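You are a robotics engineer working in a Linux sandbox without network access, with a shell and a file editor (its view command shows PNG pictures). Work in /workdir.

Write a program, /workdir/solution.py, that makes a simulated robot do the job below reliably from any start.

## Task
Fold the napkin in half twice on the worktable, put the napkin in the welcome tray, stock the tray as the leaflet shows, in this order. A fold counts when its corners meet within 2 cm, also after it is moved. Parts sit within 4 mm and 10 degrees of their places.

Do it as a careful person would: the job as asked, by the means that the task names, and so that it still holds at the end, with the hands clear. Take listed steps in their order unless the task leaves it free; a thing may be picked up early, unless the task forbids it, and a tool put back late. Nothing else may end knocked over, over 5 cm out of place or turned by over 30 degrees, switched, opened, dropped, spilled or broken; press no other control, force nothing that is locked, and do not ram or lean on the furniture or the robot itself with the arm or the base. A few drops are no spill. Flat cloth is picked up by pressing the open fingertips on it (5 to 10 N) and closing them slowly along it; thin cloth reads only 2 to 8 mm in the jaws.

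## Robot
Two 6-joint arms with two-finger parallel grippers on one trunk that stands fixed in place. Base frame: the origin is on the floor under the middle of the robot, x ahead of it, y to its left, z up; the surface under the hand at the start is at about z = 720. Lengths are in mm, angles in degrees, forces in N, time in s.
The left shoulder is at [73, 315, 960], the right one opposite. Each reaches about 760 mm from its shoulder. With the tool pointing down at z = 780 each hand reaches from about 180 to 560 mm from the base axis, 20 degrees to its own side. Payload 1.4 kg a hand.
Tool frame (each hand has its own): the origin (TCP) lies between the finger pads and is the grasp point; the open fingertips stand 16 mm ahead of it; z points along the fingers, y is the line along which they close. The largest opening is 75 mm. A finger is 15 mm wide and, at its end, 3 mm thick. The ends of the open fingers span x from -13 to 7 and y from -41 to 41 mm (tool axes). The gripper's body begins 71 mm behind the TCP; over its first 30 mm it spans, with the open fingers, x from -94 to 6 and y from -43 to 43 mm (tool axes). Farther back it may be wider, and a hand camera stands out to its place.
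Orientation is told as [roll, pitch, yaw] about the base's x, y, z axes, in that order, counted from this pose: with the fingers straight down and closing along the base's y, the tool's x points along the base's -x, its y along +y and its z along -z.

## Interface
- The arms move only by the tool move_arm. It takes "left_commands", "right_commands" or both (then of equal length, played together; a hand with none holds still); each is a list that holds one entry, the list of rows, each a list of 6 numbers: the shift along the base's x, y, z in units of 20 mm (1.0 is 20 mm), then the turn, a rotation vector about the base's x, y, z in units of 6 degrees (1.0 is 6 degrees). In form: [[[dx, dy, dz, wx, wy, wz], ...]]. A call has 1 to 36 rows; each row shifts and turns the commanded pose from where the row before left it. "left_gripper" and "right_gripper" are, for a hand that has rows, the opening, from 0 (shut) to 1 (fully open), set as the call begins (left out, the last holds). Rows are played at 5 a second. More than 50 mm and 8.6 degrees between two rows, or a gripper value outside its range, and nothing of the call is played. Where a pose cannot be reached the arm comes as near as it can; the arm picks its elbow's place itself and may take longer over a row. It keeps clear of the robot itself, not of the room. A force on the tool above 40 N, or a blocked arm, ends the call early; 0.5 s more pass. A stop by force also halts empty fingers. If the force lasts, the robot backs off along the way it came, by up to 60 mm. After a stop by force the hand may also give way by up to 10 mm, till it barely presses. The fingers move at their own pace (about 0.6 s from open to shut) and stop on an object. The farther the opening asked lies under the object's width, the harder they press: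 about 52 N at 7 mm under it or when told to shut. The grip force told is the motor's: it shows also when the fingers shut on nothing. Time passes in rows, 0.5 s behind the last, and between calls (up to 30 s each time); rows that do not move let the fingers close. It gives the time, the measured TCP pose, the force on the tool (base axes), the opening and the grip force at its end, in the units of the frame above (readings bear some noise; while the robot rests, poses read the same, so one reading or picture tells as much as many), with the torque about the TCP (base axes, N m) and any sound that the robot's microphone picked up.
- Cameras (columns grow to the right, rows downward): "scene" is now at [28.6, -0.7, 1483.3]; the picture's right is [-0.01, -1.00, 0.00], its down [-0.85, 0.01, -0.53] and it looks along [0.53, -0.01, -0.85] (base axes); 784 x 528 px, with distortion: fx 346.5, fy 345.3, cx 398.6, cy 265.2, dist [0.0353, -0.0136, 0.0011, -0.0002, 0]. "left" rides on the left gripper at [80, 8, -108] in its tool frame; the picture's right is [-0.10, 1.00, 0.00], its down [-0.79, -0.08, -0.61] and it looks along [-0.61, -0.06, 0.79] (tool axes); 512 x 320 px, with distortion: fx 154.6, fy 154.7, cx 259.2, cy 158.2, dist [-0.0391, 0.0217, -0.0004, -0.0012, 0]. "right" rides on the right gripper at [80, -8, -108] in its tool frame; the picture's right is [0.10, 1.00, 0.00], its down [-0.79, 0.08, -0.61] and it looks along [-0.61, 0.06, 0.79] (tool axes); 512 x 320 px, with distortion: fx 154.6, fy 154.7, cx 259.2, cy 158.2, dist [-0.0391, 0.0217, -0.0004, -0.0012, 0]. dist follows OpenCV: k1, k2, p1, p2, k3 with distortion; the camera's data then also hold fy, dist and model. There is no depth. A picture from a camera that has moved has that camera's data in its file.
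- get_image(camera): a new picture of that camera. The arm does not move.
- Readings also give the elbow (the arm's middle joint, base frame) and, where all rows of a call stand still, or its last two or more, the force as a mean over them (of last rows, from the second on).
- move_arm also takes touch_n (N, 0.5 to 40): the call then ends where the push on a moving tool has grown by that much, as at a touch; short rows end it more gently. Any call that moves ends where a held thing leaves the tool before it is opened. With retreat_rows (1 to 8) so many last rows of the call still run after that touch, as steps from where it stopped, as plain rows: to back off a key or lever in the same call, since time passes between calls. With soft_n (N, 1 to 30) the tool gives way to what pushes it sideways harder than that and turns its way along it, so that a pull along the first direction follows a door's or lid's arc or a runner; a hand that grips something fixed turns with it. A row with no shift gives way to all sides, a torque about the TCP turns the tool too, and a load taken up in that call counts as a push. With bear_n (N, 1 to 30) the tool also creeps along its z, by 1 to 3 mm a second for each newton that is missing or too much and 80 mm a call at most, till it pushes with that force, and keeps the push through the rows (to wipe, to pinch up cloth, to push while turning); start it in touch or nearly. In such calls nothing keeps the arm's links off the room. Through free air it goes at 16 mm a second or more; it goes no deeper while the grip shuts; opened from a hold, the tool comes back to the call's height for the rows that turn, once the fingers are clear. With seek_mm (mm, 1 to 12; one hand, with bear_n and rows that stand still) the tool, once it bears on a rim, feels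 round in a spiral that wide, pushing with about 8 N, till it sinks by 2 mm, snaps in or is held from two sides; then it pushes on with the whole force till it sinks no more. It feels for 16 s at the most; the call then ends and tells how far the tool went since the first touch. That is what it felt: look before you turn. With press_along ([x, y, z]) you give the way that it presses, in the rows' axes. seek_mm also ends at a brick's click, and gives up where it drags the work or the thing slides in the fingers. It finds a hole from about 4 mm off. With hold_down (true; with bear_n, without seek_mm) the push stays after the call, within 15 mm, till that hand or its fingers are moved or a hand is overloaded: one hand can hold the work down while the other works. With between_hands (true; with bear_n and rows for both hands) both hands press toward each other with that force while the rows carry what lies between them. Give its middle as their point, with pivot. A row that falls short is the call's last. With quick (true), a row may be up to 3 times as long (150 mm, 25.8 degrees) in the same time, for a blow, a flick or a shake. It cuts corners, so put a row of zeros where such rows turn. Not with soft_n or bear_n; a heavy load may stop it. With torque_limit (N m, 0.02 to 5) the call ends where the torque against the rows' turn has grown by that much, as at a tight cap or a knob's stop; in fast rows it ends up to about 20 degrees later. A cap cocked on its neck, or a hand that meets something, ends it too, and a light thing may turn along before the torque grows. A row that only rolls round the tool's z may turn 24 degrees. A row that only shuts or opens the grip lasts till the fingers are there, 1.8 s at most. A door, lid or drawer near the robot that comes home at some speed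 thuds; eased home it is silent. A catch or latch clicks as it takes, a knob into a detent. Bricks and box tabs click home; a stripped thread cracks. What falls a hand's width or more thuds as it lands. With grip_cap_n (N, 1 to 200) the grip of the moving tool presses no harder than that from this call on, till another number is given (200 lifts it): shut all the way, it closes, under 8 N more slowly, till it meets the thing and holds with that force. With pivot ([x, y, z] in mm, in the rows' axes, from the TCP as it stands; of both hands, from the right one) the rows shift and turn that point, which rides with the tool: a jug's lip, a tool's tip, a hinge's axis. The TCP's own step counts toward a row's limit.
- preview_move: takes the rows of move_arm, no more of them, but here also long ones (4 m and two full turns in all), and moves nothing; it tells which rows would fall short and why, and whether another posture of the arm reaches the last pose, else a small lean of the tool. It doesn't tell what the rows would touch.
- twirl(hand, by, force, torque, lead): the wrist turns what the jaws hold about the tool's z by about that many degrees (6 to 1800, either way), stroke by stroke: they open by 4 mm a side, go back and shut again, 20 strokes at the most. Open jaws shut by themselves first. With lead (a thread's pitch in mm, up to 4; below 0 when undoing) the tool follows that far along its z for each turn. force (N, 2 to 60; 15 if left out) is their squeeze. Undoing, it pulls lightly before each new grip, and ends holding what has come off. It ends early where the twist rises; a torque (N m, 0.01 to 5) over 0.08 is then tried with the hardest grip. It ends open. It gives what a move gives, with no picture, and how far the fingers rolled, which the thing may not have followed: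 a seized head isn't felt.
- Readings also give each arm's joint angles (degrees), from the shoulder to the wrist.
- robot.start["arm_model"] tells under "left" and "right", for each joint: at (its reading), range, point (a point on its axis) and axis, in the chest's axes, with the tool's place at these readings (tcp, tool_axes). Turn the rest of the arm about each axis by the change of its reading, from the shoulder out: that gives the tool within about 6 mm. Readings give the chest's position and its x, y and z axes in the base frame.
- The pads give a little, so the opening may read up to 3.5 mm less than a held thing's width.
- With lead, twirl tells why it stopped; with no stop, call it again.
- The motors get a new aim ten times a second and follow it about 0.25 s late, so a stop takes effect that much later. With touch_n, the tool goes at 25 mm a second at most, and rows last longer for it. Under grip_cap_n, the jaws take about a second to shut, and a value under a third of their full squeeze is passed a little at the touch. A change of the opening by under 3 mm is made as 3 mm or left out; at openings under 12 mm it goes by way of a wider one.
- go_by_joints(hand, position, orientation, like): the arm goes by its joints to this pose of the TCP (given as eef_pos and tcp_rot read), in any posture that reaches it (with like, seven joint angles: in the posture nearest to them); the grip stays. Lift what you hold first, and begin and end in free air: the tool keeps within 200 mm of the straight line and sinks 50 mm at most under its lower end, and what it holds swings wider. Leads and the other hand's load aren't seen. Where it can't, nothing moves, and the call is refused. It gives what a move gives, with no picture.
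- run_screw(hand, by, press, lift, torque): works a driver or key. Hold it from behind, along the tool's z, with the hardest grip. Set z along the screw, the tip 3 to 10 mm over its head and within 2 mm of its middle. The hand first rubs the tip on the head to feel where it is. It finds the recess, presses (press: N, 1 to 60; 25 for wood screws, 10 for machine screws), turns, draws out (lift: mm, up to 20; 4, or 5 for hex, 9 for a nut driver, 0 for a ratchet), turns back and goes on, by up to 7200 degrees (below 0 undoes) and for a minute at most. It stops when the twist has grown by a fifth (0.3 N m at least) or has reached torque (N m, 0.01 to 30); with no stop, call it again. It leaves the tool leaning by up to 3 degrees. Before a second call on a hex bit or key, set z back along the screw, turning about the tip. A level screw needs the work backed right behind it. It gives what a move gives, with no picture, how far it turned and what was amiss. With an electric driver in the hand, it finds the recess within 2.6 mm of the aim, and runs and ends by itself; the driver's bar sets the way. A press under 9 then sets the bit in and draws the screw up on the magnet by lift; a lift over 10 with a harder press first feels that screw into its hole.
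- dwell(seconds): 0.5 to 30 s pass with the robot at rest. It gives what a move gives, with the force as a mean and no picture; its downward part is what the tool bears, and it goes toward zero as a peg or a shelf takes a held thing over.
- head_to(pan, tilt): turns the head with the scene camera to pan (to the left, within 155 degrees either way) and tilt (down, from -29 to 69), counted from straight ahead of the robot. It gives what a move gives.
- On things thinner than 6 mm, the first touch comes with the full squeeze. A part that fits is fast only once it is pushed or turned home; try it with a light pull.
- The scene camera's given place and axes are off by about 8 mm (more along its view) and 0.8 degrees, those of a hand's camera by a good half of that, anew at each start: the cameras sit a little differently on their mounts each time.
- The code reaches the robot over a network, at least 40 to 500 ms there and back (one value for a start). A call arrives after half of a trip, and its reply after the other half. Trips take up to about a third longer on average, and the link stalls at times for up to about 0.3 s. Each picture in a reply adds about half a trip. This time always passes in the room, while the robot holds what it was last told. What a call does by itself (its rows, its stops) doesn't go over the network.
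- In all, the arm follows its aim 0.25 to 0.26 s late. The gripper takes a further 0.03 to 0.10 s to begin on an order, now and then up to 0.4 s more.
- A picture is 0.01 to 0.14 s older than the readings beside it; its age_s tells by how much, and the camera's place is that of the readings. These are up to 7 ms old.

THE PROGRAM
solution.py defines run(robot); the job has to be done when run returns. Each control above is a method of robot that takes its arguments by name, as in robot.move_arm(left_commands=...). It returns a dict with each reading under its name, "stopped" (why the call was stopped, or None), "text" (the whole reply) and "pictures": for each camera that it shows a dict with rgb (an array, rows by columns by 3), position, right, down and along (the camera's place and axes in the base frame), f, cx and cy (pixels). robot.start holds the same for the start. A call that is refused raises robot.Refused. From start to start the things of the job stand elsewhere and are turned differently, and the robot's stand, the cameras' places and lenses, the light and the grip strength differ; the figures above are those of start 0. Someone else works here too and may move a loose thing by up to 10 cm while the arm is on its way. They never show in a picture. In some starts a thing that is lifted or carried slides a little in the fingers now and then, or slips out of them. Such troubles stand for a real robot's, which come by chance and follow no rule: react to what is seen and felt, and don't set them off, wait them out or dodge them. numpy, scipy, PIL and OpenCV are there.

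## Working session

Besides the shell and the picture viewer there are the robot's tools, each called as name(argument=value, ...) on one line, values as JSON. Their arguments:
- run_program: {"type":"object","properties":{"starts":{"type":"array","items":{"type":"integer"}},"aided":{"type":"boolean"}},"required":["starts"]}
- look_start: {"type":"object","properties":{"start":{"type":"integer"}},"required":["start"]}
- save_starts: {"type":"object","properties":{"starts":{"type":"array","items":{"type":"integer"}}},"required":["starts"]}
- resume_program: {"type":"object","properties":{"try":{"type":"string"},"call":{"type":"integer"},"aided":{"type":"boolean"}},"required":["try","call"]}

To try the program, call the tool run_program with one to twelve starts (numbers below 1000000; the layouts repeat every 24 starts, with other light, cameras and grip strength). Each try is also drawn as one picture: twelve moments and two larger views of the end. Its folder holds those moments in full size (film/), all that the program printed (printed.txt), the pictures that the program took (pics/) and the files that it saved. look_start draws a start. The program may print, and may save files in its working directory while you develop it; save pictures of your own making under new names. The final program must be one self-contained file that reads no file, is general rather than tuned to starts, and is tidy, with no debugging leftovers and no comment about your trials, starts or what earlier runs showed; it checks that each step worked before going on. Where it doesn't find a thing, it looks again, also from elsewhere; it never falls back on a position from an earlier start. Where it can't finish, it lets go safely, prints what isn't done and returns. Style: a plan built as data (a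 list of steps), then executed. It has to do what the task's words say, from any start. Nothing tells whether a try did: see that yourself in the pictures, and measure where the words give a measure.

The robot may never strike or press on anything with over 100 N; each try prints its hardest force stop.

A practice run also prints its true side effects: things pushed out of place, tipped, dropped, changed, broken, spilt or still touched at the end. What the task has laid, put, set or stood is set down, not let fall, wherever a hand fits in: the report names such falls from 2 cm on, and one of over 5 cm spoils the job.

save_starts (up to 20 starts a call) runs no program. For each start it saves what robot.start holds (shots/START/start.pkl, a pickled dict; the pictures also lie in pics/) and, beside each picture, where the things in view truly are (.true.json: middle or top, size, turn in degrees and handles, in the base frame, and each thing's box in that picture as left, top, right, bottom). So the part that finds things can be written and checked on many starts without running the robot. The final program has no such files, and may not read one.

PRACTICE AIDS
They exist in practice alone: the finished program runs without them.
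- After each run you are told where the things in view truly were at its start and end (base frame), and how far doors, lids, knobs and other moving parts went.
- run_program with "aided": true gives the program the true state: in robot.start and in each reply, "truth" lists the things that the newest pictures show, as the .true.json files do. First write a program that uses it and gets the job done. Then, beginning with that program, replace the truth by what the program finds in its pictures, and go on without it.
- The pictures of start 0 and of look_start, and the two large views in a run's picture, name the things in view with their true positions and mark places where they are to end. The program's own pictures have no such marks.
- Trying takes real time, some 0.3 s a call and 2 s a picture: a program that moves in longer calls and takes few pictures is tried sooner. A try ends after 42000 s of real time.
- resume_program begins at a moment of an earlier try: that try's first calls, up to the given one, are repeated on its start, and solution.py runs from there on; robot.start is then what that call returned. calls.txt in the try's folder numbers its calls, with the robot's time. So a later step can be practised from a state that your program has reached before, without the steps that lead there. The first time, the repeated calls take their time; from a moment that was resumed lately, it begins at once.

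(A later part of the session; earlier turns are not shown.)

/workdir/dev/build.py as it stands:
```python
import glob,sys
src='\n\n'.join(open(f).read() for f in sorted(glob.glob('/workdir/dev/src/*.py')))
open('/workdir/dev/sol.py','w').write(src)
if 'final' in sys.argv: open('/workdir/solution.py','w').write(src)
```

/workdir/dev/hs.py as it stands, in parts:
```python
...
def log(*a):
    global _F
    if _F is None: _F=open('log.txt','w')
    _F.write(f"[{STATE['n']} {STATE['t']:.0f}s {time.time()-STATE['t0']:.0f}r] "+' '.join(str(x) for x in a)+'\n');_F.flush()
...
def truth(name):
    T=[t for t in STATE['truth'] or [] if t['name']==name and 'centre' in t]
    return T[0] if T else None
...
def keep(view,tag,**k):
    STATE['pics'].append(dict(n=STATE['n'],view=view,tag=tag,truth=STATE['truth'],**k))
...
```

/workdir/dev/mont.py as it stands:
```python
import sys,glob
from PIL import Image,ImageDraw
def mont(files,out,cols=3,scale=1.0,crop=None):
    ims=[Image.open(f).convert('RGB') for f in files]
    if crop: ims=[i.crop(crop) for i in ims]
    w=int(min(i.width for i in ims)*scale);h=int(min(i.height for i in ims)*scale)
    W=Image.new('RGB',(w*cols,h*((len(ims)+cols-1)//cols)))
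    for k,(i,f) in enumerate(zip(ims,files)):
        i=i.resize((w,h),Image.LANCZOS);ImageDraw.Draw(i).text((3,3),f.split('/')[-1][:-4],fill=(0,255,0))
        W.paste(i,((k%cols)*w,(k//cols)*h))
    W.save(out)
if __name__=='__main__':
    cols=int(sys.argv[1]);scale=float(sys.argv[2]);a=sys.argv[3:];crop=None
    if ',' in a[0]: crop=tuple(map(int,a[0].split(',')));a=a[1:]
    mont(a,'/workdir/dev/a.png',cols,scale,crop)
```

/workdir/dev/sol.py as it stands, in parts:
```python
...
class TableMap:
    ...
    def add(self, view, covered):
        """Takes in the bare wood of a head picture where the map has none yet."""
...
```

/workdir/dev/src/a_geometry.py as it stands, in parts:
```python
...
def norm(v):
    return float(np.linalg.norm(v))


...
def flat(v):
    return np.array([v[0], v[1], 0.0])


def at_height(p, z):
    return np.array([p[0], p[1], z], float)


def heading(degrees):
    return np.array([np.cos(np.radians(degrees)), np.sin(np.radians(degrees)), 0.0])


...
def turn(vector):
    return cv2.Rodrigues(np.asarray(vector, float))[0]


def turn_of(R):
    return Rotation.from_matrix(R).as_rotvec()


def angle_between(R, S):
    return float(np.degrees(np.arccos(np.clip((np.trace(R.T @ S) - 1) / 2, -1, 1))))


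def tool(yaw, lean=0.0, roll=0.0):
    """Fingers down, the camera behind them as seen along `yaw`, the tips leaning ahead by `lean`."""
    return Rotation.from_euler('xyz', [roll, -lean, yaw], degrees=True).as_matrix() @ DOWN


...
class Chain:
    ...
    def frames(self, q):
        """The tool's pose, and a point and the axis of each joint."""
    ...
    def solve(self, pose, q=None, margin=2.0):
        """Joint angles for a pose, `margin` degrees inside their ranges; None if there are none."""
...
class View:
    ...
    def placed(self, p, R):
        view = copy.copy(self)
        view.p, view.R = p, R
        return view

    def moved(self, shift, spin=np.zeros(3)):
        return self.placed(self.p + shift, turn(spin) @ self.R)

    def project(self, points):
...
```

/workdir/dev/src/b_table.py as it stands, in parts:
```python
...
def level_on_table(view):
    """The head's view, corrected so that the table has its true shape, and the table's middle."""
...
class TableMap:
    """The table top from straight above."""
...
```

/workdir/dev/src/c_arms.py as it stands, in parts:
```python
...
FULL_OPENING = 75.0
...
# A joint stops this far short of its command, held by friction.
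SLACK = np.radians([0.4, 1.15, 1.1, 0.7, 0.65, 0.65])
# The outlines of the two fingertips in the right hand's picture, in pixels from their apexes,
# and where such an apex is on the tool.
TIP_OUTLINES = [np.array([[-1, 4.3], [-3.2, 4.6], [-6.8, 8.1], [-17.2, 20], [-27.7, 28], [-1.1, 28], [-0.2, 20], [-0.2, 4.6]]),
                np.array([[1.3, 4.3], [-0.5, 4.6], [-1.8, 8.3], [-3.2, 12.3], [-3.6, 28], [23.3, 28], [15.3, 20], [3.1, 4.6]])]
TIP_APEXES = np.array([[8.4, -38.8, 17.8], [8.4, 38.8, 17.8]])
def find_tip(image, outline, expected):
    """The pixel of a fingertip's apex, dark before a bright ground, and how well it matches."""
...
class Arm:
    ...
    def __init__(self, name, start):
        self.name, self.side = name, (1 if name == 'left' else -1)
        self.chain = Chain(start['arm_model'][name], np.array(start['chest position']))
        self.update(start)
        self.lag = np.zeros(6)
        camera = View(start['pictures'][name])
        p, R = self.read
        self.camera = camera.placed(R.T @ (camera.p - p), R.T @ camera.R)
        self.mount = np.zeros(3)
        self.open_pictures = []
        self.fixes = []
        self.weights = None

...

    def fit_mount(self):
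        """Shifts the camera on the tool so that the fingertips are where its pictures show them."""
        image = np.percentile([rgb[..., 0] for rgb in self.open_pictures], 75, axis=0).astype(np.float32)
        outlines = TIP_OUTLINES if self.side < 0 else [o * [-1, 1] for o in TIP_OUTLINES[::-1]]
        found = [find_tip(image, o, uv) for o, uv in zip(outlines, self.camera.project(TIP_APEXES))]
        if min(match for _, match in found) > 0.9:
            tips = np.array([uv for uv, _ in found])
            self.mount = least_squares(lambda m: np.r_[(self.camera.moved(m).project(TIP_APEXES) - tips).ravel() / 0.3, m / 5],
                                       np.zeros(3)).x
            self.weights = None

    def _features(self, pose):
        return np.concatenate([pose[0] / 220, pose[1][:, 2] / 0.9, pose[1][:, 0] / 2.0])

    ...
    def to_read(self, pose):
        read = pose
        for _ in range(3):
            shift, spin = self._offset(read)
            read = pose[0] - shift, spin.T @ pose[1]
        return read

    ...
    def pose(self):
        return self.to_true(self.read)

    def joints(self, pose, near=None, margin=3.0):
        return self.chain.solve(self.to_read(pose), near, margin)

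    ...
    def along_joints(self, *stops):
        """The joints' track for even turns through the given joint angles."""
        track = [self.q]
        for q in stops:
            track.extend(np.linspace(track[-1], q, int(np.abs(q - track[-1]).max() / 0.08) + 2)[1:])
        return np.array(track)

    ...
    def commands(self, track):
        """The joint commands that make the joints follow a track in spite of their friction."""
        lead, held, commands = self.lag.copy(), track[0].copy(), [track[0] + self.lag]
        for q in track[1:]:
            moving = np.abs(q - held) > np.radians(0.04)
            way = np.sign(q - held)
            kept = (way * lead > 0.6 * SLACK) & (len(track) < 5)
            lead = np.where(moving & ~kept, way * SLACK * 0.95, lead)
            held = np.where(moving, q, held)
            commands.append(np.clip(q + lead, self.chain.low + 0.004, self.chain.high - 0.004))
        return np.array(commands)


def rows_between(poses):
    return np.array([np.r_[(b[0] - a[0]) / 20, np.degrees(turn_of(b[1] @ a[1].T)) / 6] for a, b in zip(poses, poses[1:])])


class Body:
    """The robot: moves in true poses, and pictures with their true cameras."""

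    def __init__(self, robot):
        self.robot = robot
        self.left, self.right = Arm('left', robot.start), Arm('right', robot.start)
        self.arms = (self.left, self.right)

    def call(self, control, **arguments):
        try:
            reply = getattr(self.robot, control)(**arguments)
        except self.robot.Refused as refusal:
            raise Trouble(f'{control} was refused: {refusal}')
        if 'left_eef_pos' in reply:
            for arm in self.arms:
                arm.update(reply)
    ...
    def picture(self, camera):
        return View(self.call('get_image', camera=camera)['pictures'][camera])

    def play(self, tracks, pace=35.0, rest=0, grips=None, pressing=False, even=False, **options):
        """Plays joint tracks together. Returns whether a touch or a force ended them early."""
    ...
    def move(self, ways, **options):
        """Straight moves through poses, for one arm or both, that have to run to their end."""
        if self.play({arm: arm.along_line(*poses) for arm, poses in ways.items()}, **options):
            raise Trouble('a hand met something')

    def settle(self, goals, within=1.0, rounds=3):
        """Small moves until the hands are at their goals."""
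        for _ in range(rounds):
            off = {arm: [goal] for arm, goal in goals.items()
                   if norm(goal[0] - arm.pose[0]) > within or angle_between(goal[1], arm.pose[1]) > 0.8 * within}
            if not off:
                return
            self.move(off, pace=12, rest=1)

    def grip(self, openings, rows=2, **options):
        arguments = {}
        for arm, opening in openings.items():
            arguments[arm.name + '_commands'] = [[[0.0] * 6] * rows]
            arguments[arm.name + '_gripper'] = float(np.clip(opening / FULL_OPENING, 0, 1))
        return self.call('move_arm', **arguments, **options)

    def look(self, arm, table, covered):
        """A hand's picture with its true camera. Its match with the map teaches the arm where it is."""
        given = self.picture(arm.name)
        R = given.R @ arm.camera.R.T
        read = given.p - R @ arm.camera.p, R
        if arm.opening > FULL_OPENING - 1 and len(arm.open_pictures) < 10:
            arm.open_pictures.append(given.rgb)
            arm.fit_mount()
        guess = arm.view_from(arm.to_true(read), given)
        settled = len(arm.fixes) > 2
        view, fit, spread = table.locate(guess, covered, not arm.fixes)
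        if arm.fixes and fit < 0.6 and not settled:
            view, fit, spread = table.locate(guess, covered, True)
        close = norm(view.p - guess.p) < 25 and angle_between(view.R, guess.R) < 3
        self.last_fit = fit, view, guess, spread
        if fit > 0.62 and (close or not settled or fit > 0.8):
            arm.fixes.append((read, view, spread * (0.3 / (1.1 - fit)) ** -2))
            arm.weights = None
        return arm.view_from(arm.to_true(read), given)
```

```bash
cd /workdir; python - <<'E'
import re
p='dev/src/c_arms.py'; s=open(p).read()
s=s.replace('''SLACK = np.radians([0.4, 1.15, 1.1, 0.7, 0.65, 0.65])
''','''SLACK = np.radians([0.33, 1.12, 0.88, 0.7, 0.56, 0.62])
# In small steps: how far it stops short after turning back, how far it slips on when it does not,
# and the scatter of both.
SLACK_BACK = np.radians([0.24, 1.04, 0.82, 0.62, 0.55, 0.55])
SLIP = np.radians([0.02, 0.03, 0.17, 0.14, 0.08, 0.15])
SCATTER_BACK = np.radians([0.11, 0.33, 0.28, 0.2, 0.14, 0.16])
SCATTER_ON = np.radians([0.11, 0.15, 0.2, 0.2, 0.16, 0.15])
''')
s=s.replace('''            kept = (way * lead > 0.6 * SLACK) & (len(track) < 5)
            lead = np.where(moving & ~kept, way * SLACK * 0.95, lead)
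''','''            lead = np.where(moving & (way * lead < 0.7 * SLACK), way * SLACK, lead)
''')
s=s.replace('''        return np.array(commands)

''','''        return np.array(commands)

    def fine_command(self, goal, stiffness):
        """The joint command for a last small correction. Only joints that do more good than harm take part."""
        p, R = self.to_read(goal)
        at, Rat, P, A = self.chain.frames(self.q)
        J = np.vstack([np.cross(A, at - P).T, A.T]) * stiffness[:, None]
        e = np.r_[p - at, turn_of(R @ Rat.T)] * stiffness
        choices = []
        for used in itertools.product((False, True), repeat=6):
            K = J * used
            step = np.linalg.solve(K.T @ K + 300 * np.eye(6), K.T @ e)
            onward = step * self.lag > 0.6 * SLACK_BACK * np.abs(step)
            scatter = K * np.where(onward, SCATTER_ON, SCATTER_BACK)
            choices.append((norm(e - K @ step) ** 2 + 0.7 * (scatter ** 2).sum(), step, onward))
        _, step, onward = min(choices, key=lambda c: c[0])
        way = np.sign(step)
        back = way * (SLACK_BACK + 0.5 * np.clip(way * self.lag + SLACK_BACK, -0.006, 0.002))
        lead = np.where(onward, self.lag - way * np.minimum(SLIP, 0.5 * np.abs(step)), back)
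        return self.q + step + np.where(step == 0, self.lag, lead)

''')
old=s[s.index('    def settle(self'):s.index('    def grip(self')]
new='''    def settle(self, goals, within=1.0, rounds=4, upright=0.5, degrees=1.5):
        """Small moves until the hands are at their goals. `upright` weighs errors in height."""
        stiffness = np.r_[1, 1, upright, [np.degrees(within / degrees)] * 3]
        for _ in range(rounds):
            errors = {arm: np.r_[goal[0] - arm.pose[0], turn_of(goal[1] @ arm.pose[1].T)] * stiffness
                      for arm, goal in goals.items()}
            commands = {arm: arm.fine_command(goals[arm], stiffness) for arm, e in errors.items()
                        if max(norm(e[:3]), norm(e[3:])) > within}
            arguments = {}
            for arm, command in commands.items():
                path = np.linspace(arm.q + arm.lag, command, 3)
                if np.abs(path[-1] - path[0]).max() > 1e-4:
                    rows = rows_between([arm.chain.pose(q) for q in path[[0, 1, 2, 2]]])
                    arguments[arm.name + '_commands'] = [rows.tolist()]
            if not arguments:
                return
            stopped = self.call('move_arm', **arguments)['stopped']
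            for arm, command in commands.items():
                arm.lag = np.zeros(6) if stopped else np.clip(command - arm.q, -2 * SLACK, 2 * SLACK)

'''
s=s.replace(old,new)
open(p,'w').write(s)
E
python dev/build.py
cat >> dev/hs.py <<'E'

def setup(robot):
    """aided dev start: park, level, map in the true frame"""
    b=Body(robot)
    b.play({a:a.along_joints(a.joints(park(a))) for a in b.arms}); b.call('head_to',pan=0,tilt=58)
    head,mid=level_on_table(b.picture('scene'))
    off=flat(mid-[t for t in STATE['truth'] if t['name']=='worktable'][0]['top'][:2]); log('map off',off)
    head=head.moved(-off); M=TableMap(mid-off[:2])
    t=truth('welcome tray'); d=(M.points-t['centre'])@turn(np.radians(t['yaw'])*Z)
    cov=(abs(d[...,0])<140)&(abs(d[...,1])<200); M.add(head,cov)
    return b,head,M,cov
def park(a): return np.array([150,a.side*555,1000.]),tool(a.side*70,10)
E
cat > solution.py <<'E'
import sys; sys.path.insert(0,'/workdir/dev')
from hs import *
@guarded
def run(robot):
    b,head,M,cov=setup(robot); L,R=b.arms
    def jgo(goals,**k): b.play({a:a.along_joints(a.joints(g)) for a,g in goals.items()},**k)
    def scene():
        v=b.picture('scene').placed(head.p,head.R); keep(v,'scene'); t=truth('napkin')
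        if t: log('NAP',t['centre'],t['lies_open'],t['own_corners'])
        return v
    nap=truth('napkin'); N=np.array(nap['centre']); oc=np.array(nap['own_corners'])
    for p,Rr in [([N[0]-60,N[1]-120,900],tool(25,0)),([N[0],N[1]-100,850],tool(30,8))]:
        g=(np.array(p,float),Rr); jgo({R:g},rest=1); log('err',R.pose[0]-g[0]); b.look(R,M,cov)
        for i in range(3): b.settle({R:g},rounds=1,within=.7); log('settled',R.pose[0]-g[0],angle_between(R.pose[1],g[1]))
        b.look(R,M,cov)
    c=oc[1]; g=(at_height(c+[-8,8,0],790),tool(30,8)); b.move({R:[g]},rest=1); b.look(R,M,cov); b.settle({R:g}); b.look(R,M,cov)
    b.move({R:[(at_height(g[0],740),g[1])]},pace=10,rest=1,grips={R:50}); log('down',R.pose[0],R.force)
    b.look(R,M,cov)
    r=b.grip({R:50},rows=5,bear_n=6); log('bear',R.opening,R.squeeze,R.pose[0],R.force); b.look(R,M,cov)
    r=b.grip({R:0},rows=8,bear_n=6,grip_cap_n=30); log('grip',R.opening,R.squeeze,R.pose[0],R.force); b.look(R,M,cov); scene()
    R.lag[:]=0
    for z in (800,880,960,1040,1120,1200):
        b.move({R:[(np.array([430,N[1]-20,z]),tool(30,max(8,(z-850)/5)))]},pace=20,rest=2); log('lift',R.pose[0],R.opening,R.force); scene()
    b.look(R,M,cov)
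    jgo({L:(np.array([330,250,900.]),tool(-50,50))},rest=1); b.look(L,M,cov)
E
```

```text
(no output)
```

run_program(starts=[18], aided=true)

```text
start 18: the program ran to its end; ended at 78 s after 43 calls; force stops 0; side effects: none; picture: runs/008_start18/film.png
truly, at the start (base frame, mm): napkin middle [457.0, 40.0, 742.0], its own corners [[462.0, 38.0, 720.0], [503.0, -40.0, 725.0], [401.0, 6.0, 721.0], [464.0, 132.0, 721.0]], 20% lying open; worktable top [660.0, -5.0, 720.0], turned -90.0 degrees; welcome tray top [477.0, -402.0, 726.0], turned 14.0 degrees; welcome tray middle [462.0, -341.0, 734.0], turned 14.0 degrees; schnapps flask middle [398.0, 492.0, 740.0], turned 4.0 degrees; cranberry jam jar middle [559.0, 401.0, 753.0], turned 155.0 degrees; apricot jam jar middle [326.0, 255.0, 753.0], turned -78.0 degrees; little honey jar middle [495.0, 294.0, 753.0], turned -88.0 degrees; pewter cup middle [492.0, 374.0, 751.0], turned -88.0 degrees; pewter cup middle [601.0, 328.0, 751.0], turned -132.0 degrees; souvenir cow bell middle [420.0, 291.0, 757.0], turned -88.0 degrees; wooden heart middle [339.0, 343.0, 759.0], turned 8.0 degrees; pantry board middle [458.0, 332.0, 724.0], turned -88.0 degrees
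truly, at the end (base frame, mm): napkin middle [428.0, 56.0, 737.0], its own corners [[436.0, 53.0, 720.0], [444.0, -26.0, 731.0], [380.0, 28.0, 720.0], [465.0, 131.0, 724.0]], 21% lying open; worktable top [660.0, -5.0, 720.0], turned -90.0 degrees; welcome tray top [477.0, -402.0, 726.0], turned 14.0 degrees; welcome tray middle [462.0, -341.0, 734.0], turned 14.0 degrees; schnapps flask middle [398.0, 492.0, 740.0], turned 4.0 degrees; cranberry jam jar middle [559.0, 401.0, 753.0], turned 155.0 degrees; apricot jam jar middle [326.0, 255.0, 753.0], turned -78.0 degrees; little honey jar middle [495.0, 294.0, 753.0], turned -88.0 degrees; pewter cup middle [492.0, 374.0, 751.0], turned -88.0 degrees; pewter cup middle [601.0, 328.0, 751.0], turned -132.0 degrees; souvenir cow bell middle [420.0, 291.0, 757.0], turned -88.0 degrees; wooden heart middle [339.0, 343.0, 759.0], turned 8.0 degrees; pantry board middle [458.0, 332.0, 724.0], turned -88.0 degrees
```

```bash
cd /workdir; cut -c1-190 runs/008*/log.txt; python dev/mont.py 3 1.0 $(ls runs/008*/pics/*right.png | tail -8) $(ls runs/008*/pics/*left.png | tail -1)
```

```text
[3 7s 7r] map off [-5.1 -6.5  0. ]
[4 13s 12r] err [-2.   1.6  0.9]
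[5 13s 15r]   look right fit 0.85 innov [2.  4.6 2.2] [-0.5  1.2 -3. ] resid [0. 0. 0.] at [396.8 -78.3 901.4] [22.1 -1.3  0.1] mount [0. 0. 0.]
[6 17s 18r] settled [ 1.3 -0.2  1.2] 1.603211296943266
[7 19s 19r] settled [ 0.4  0.3 -0.1] 1.7236209423129054
[8 21s 21r] settled [ 0.3  0.6 -0.2] 1.8080442676501944
[9 21s 22r]   look right fit 0.79 innov [-0.6  0.2  0.1] [-0.2 -0.   0. ] resid [-0.   0.1  0. ] at [396.7 -79.6 899.8] [24.8 -1.7  0.5] mount [0. 0. 0.]
[10 23s 24r] err [-1.9 -3.2 -1.3]
[11 23s 25r]   look right fit 0.83 innov [-1.8 -1.7 -0.2] [0.4 0.5 0.2] resid [-0. -0.  0.] at [452.3 -63.9 848.2] [29.9  7.4  0.4] mount [0. 0. 0.]
[12 26s 26r] settled [2.5 0.9 0.6] 0.9759405901232546
[13 28s 28r] settled [1.4 1.5 0.6] 1.1532577072922094
[14 29s 29r] settled [-0.8 -0.5  1.2] 1.08004505939497
[15 29s 30r]   look right fit 0.83 innov [ 0.1 -0.1  0. ] [-0.1 -0.1 -0. ] resid [-0. -0. -0.] at [456.6 -60.8 851.3] [30.3  7.8  0.8] mount [0. 0. 0.]
[17 32s 33r]   look right fit 0.79 innov [ 1.4 -3.  -0.8] [ 0.1 -0.2 -0.3] resid [ 0.  -0.1 -0. ] at [498.1 -33.5 790.9] [29.6  8.9  0.1] mount [0. 0. 0.]
[21 37s 39r]   look right fit 0.79 innov [ 0.1 -0.2  0.2] [-0.2 -0.1 -0.1] resid [ 0.  -0.1  0. ] at [495.5 -32.7 789.2] [29.9  8.   0.9] mount [0. 0. 0.]
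[22 41s 43r] down [498.3 -31.2 747.6] [-0.4 -1.6  1.9]
[23 41s 45r]   look right fit 0.73 innov [0.3 0.4 1.2] [0.2 0.2 0.1] resid [ 0.1 -0.   0.1] at [498.2 -30.3 748.6] [29.8  8.7  0.4] mount [0. 0. 0.]
[24 44s 54r] bear 49.9 0.2 [498.1 -30.3 740.2] [-7.  -5.4  5.1]
[25 44s 58r]   look right fit 0.75 innov [-0.2  0.8  1.3] [-0.1  0.1 -0.2] resid [0.  0.3 0.4] at [498. -30. 741.] [29.8  8.3  0.4] mount [0. 0. 0.]
[26 49s 82r] grip 0.0 31.0 [499.4 -24.9 740.5] [-7.5 -4.9  6.5]
[27 49s 85r]   look right fit 0.92 innov [-0.5  0.9  0.1] [ 0.1 -0.1  0.3] resid [-0.   0.1  0. ] at [498.8 -23.7 740.8] [29.8  9.   0.8] mount [0. 0. 0.]
[28 49s 88r] NAP [461.0, 35.0, 738.0] 0.21 [[465.0, 33.0, 721.0], [508.0, -34.0, 732.0], [402.0, 7.0, 721.0], [464.0, 132.0, 721.0]]
[29 54s 99r] lift [422.4  12.5 765. ] 0.0 [ 5.8  3.1 -1.6]
[30 54s 101r] NAP [426.0, 58.0, 738.0] 0.21 [[436.0, 53.0, 720.0], [444.0, -25.0, 731.0], [380.0, 28.0, 720.0], [465.0, 131.0, 724.0]]
[31 57s 109r] lift [430.6  18.2 875. ] 0.0 [-3.  -2.7 -1.2]
[32 57s 111r] NAP [428.0, 56.0, 737.0] 0.21 [[436.0, 53.0, 720.0], [444.0, -26.0, 731.0], [380.0, 28.0, 720.0], [465.0, 131.0, 724.0]]
[33 60s 113r] lift [431.   21.4 956.6] 0.0 [5.  3.3 2.3]
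[34 60s 114r] NAP [428.0, 56.0, 737.0] 0.21 [[436.0, 53.0, 720.0], [444.0, -26.0, 731.0], [380.0, 28.0, 720.0], [465.0, 131.0, 724.0]]
[35 64s 116r] lift [ 430.5   20.7 1041.7] 0.0 [3.8 2.4 2.7]
[36 64s 117r] NAP [428.0, 56.0, 737.0] 0.21 [[436.0, 53.0, 720.0], [444.0, -26.0, 731.0], [380.0, 28.0, 720.0], [465.0, 131.0, 724.0]]
[37 66s 119r] lift [ 429.7   19.3 1120.1] 0.0 [3.  2.6 1.8]
[38 66s 120r] NAP [428.0, 56.0, 737.0] 0.21 [[436.0, 53.0, 720.0], [444.0, -26.0, 731.0], [380.0, 28.0, 720.0], [465.0, 131.0, 724.0]]
[39 70s 122r] lift [ 430.4   19.9 1202.7] 0.0 [3.1 3.6 4.8]
[40 70s 123r] NAP [428.0, 56.0, 737.0] 0.21 [[436.0, 53.0, 720.0], [444.0, -26.0, 731.0], [380.0, 28.0, 720.0], [465.0, 131.0, 724.0]]
[41 70s 124r]   look right fit 0.00 innov [0. 0. 0.] [0. 0. 0.] resid [0. 0. 0.] at [ 430.4   19.9 1202.7] [30.4 70.2 -0.6] mount [0. 0. 0.]
[43 77s 132r]   look left fit 0.82 innov [ 2.8 -2.8  0.6] [ 1.  -2.2  0.6] resid [ 0. -0.  0.] at [335.6 251.4 900.5] [-52.2  50.2   3.9] mount [-2.3  2.8  0.7]
```

View /workdir/dev/a.png

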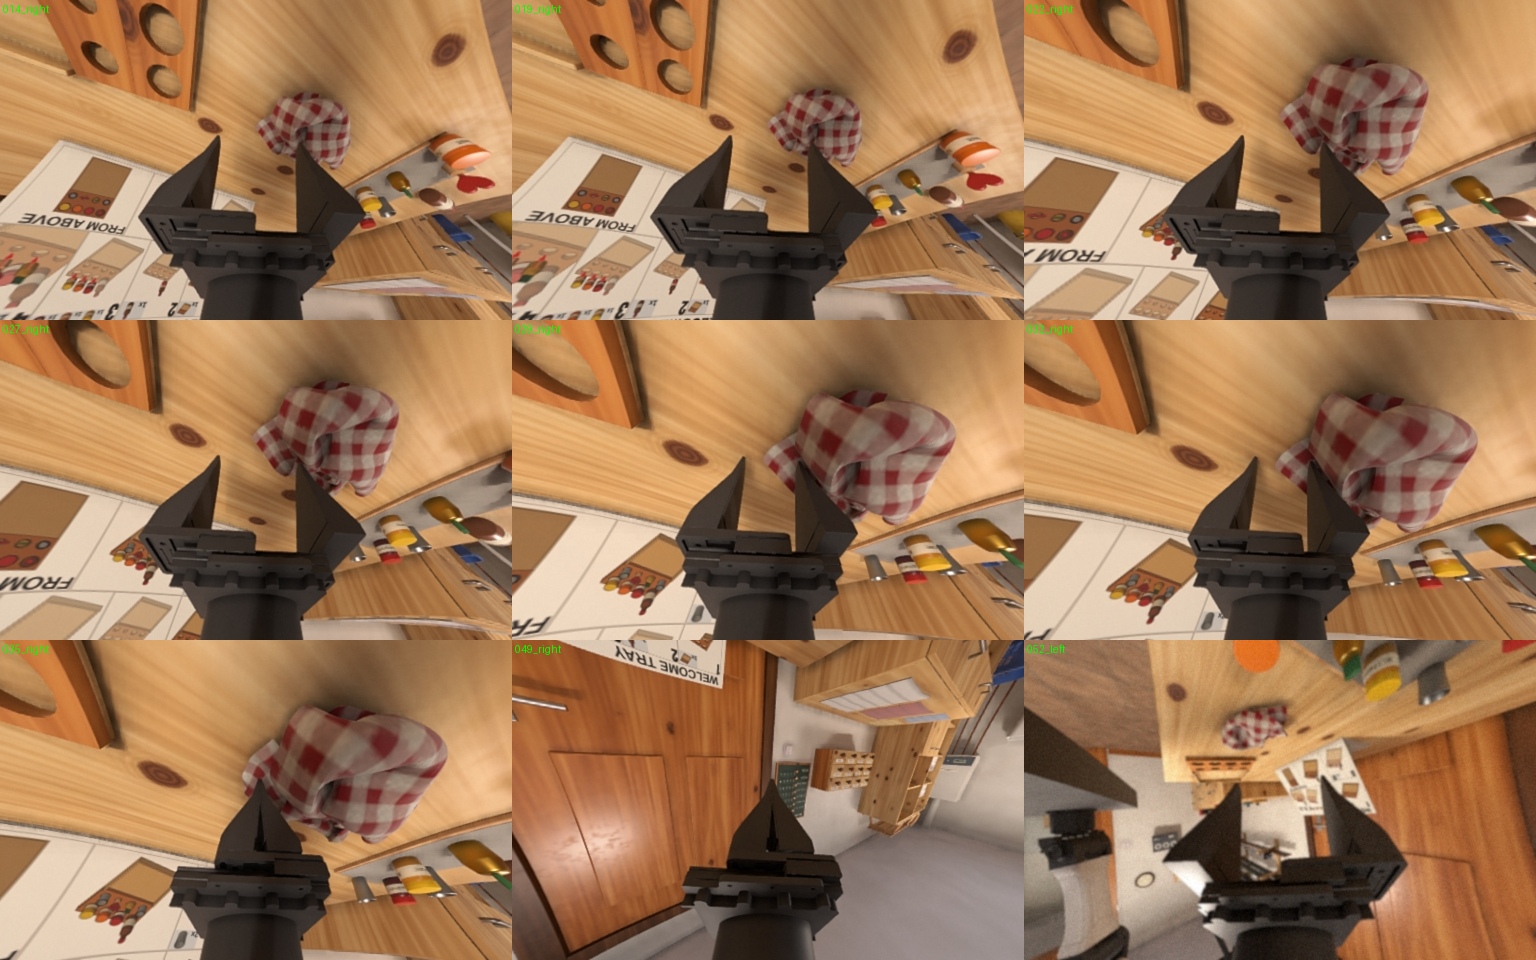

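```bash
cd /workdir; python dev/mont.py 2 3.2 200,40,460,230 runs/008*/pics/027_right.png runs/008*/pics/029_right.png runs/008*/pics/032_right.png runs/008*/pics/035_right.png
```

```text
(no output)
```

View /workdir/dev/a.png

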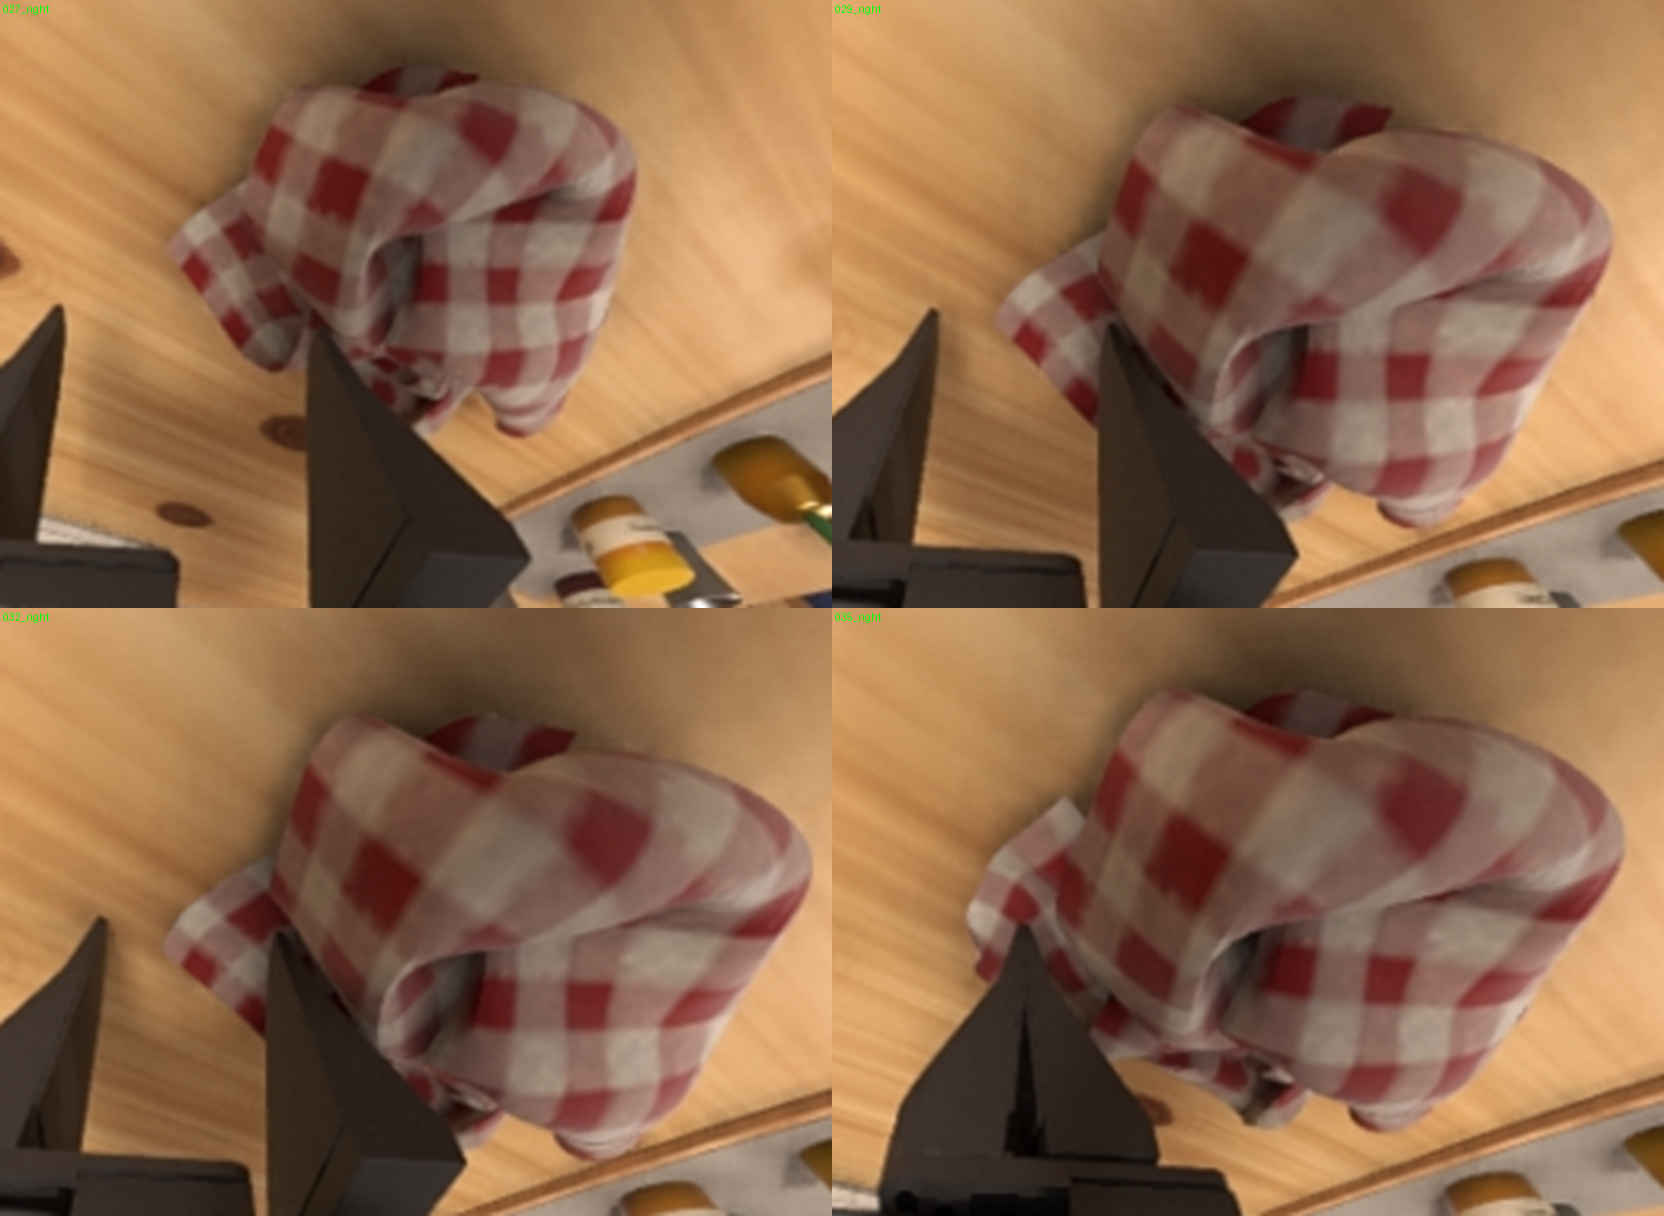

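```bash
cd /workdir; python - <<'E'
p='dev/src/c_arms.py'; s=open(p).read()
old=s[s.index('    def fit_mount'):s.index('    def _features')]
new='''    def fit_mount(self, rgb):
        """Shifts the camera on the tool so that the open fingertips are where its pictures show them."""
        outlines = TIP_OUTLINES if self.side < 0 else [o * [-1, 1] for o in TIP_OUTLINES[::-1]]
        for outline, expected, found in zip(outlines, self.camera.project(TIP_APEXES), self.tips):
            uv, match = find_tip(rgb[..., 0].astype(np.float32), outline, expected)
            if match > 0.92:
                found.append(uv)
        if all(self.tips):
            tips = np.array([np.median(found, axis=0) for found in self.tips])
            self.mount = least_squares(lambda m: np.r_[(self.camera.moved(m).project(TIP_APEXES) - tips).ravel() / 0.3, m / 5],
                                       np.zeros(3)).x
            self.weights = None

'''
s=s.replace(old,new).replace("self.open_pictures = []","self.tips = [], []")
s=s.replace('''        if arm.opening > FULL_OPENING - 1 and len(arm.open_pictures) < 10:
            arm.open_pictures.append(given.rgb)
            arm.fit_mount()
''','''        if arm.opening > FULL_OPENING - 0.5 and min(map(len, arm.tips)) < 7:
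            arm.fit_mount(given.rgb)
''')
open(p,'w').write(s)
E
python dev/build.py
cat >> dev/hs.py <<'E'
def startno(): return int(os.getcwd().split('start')[-1])
E
cat > solution.py <<'E'
import sys; sys.path.insert(0,'/workdir/dev')
from hs import *
@guarded
def run(robot):
    V=[(25,120,75,25),(25,-60,50,25),(15,-60,75,25),(25,30,75,25),(15,30,75,25),(90,30,75,25),(25,75,75,25),(25,-15,75,25),(35,-60,75,25),(25,-60,75,40)][startno()//24]
    log('variant',V); inside,yaw,op,deep=V
    b,head,M,cov=setup(robot); L,R=b.arms
    def jgo(goals,**k): b.play({a:a.along_joints(a.joints(g)) for a,g in goals.items()},**k)
    def scene():
        v=b.picture('scene').placed(head.p,head.R); keep(v,'scene'); t=truth('napkin')
        if t: log('NAP',t['centre'],t['lies_open'],t['own_corners'])
        return v
    nap=truth('napkin'); N=np.array(nap['centre']); oc=np.array(nap['own_corners'])
    for p,Rr in [([N[0]-110,N[1]-150,860],tool(-30,0)),([N[0]-110,N[1]-130,830],tool(0,0))]:
        g=(np.array(p,float),Rr); jgo({R:g},rest=1); b.look(R,M,cov)
    c=oc[1]+inside*heading(105); Rr=turn(np.radians(8)*heading(-60))@tool(yaw)
    g=(at_height(c,810),Rr); jgo({R:g},rest=1); b.look(R,M,cov); b.settle({R:g},within=2)
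    b.move({R:[(at_height(g[0],740),g[1])]},pace=12,rest=1,grips={R:op}); log('down',R.pose[0],R.force)
    b.look(R,M,cov)
    b.move({R:[(at_height(g[0],736-deep),g[1])]},pace=10,rest=1,pressing=True); log('press',R.pose[0],R.force)
    b.look(R,M,cov)
    r=b.grip({R:0},rows=6,grip_cap_n=60); log('grip',R.opening,R.squeeze,R.pose[0],R.force); b.look(R,M,cov)
    b.move({R:[(at_height(g[0],800),g[1])]},pace=15,rest=1); log('up',R.opening,R.pose[0]); b.look(R,M,cov); scene()
    if R.opening<.5 and truth('napkin')['top_z']<785: return
    for z in (950,1120):
        b.move({R:[(np.array([430,N[1]-20,z]),tool(yaw if -30<yaw<90 else 30,max(8,(z-850)/5)))]},pace=25,rest=2); log('lift',R.pose[0],R.opening,R.force); scene()
    jgo({L:(np.array([300,280,900.]),tool(-60,50))},rest=1); b.look(L,M,cov)
E
```

```text
(no output)
```

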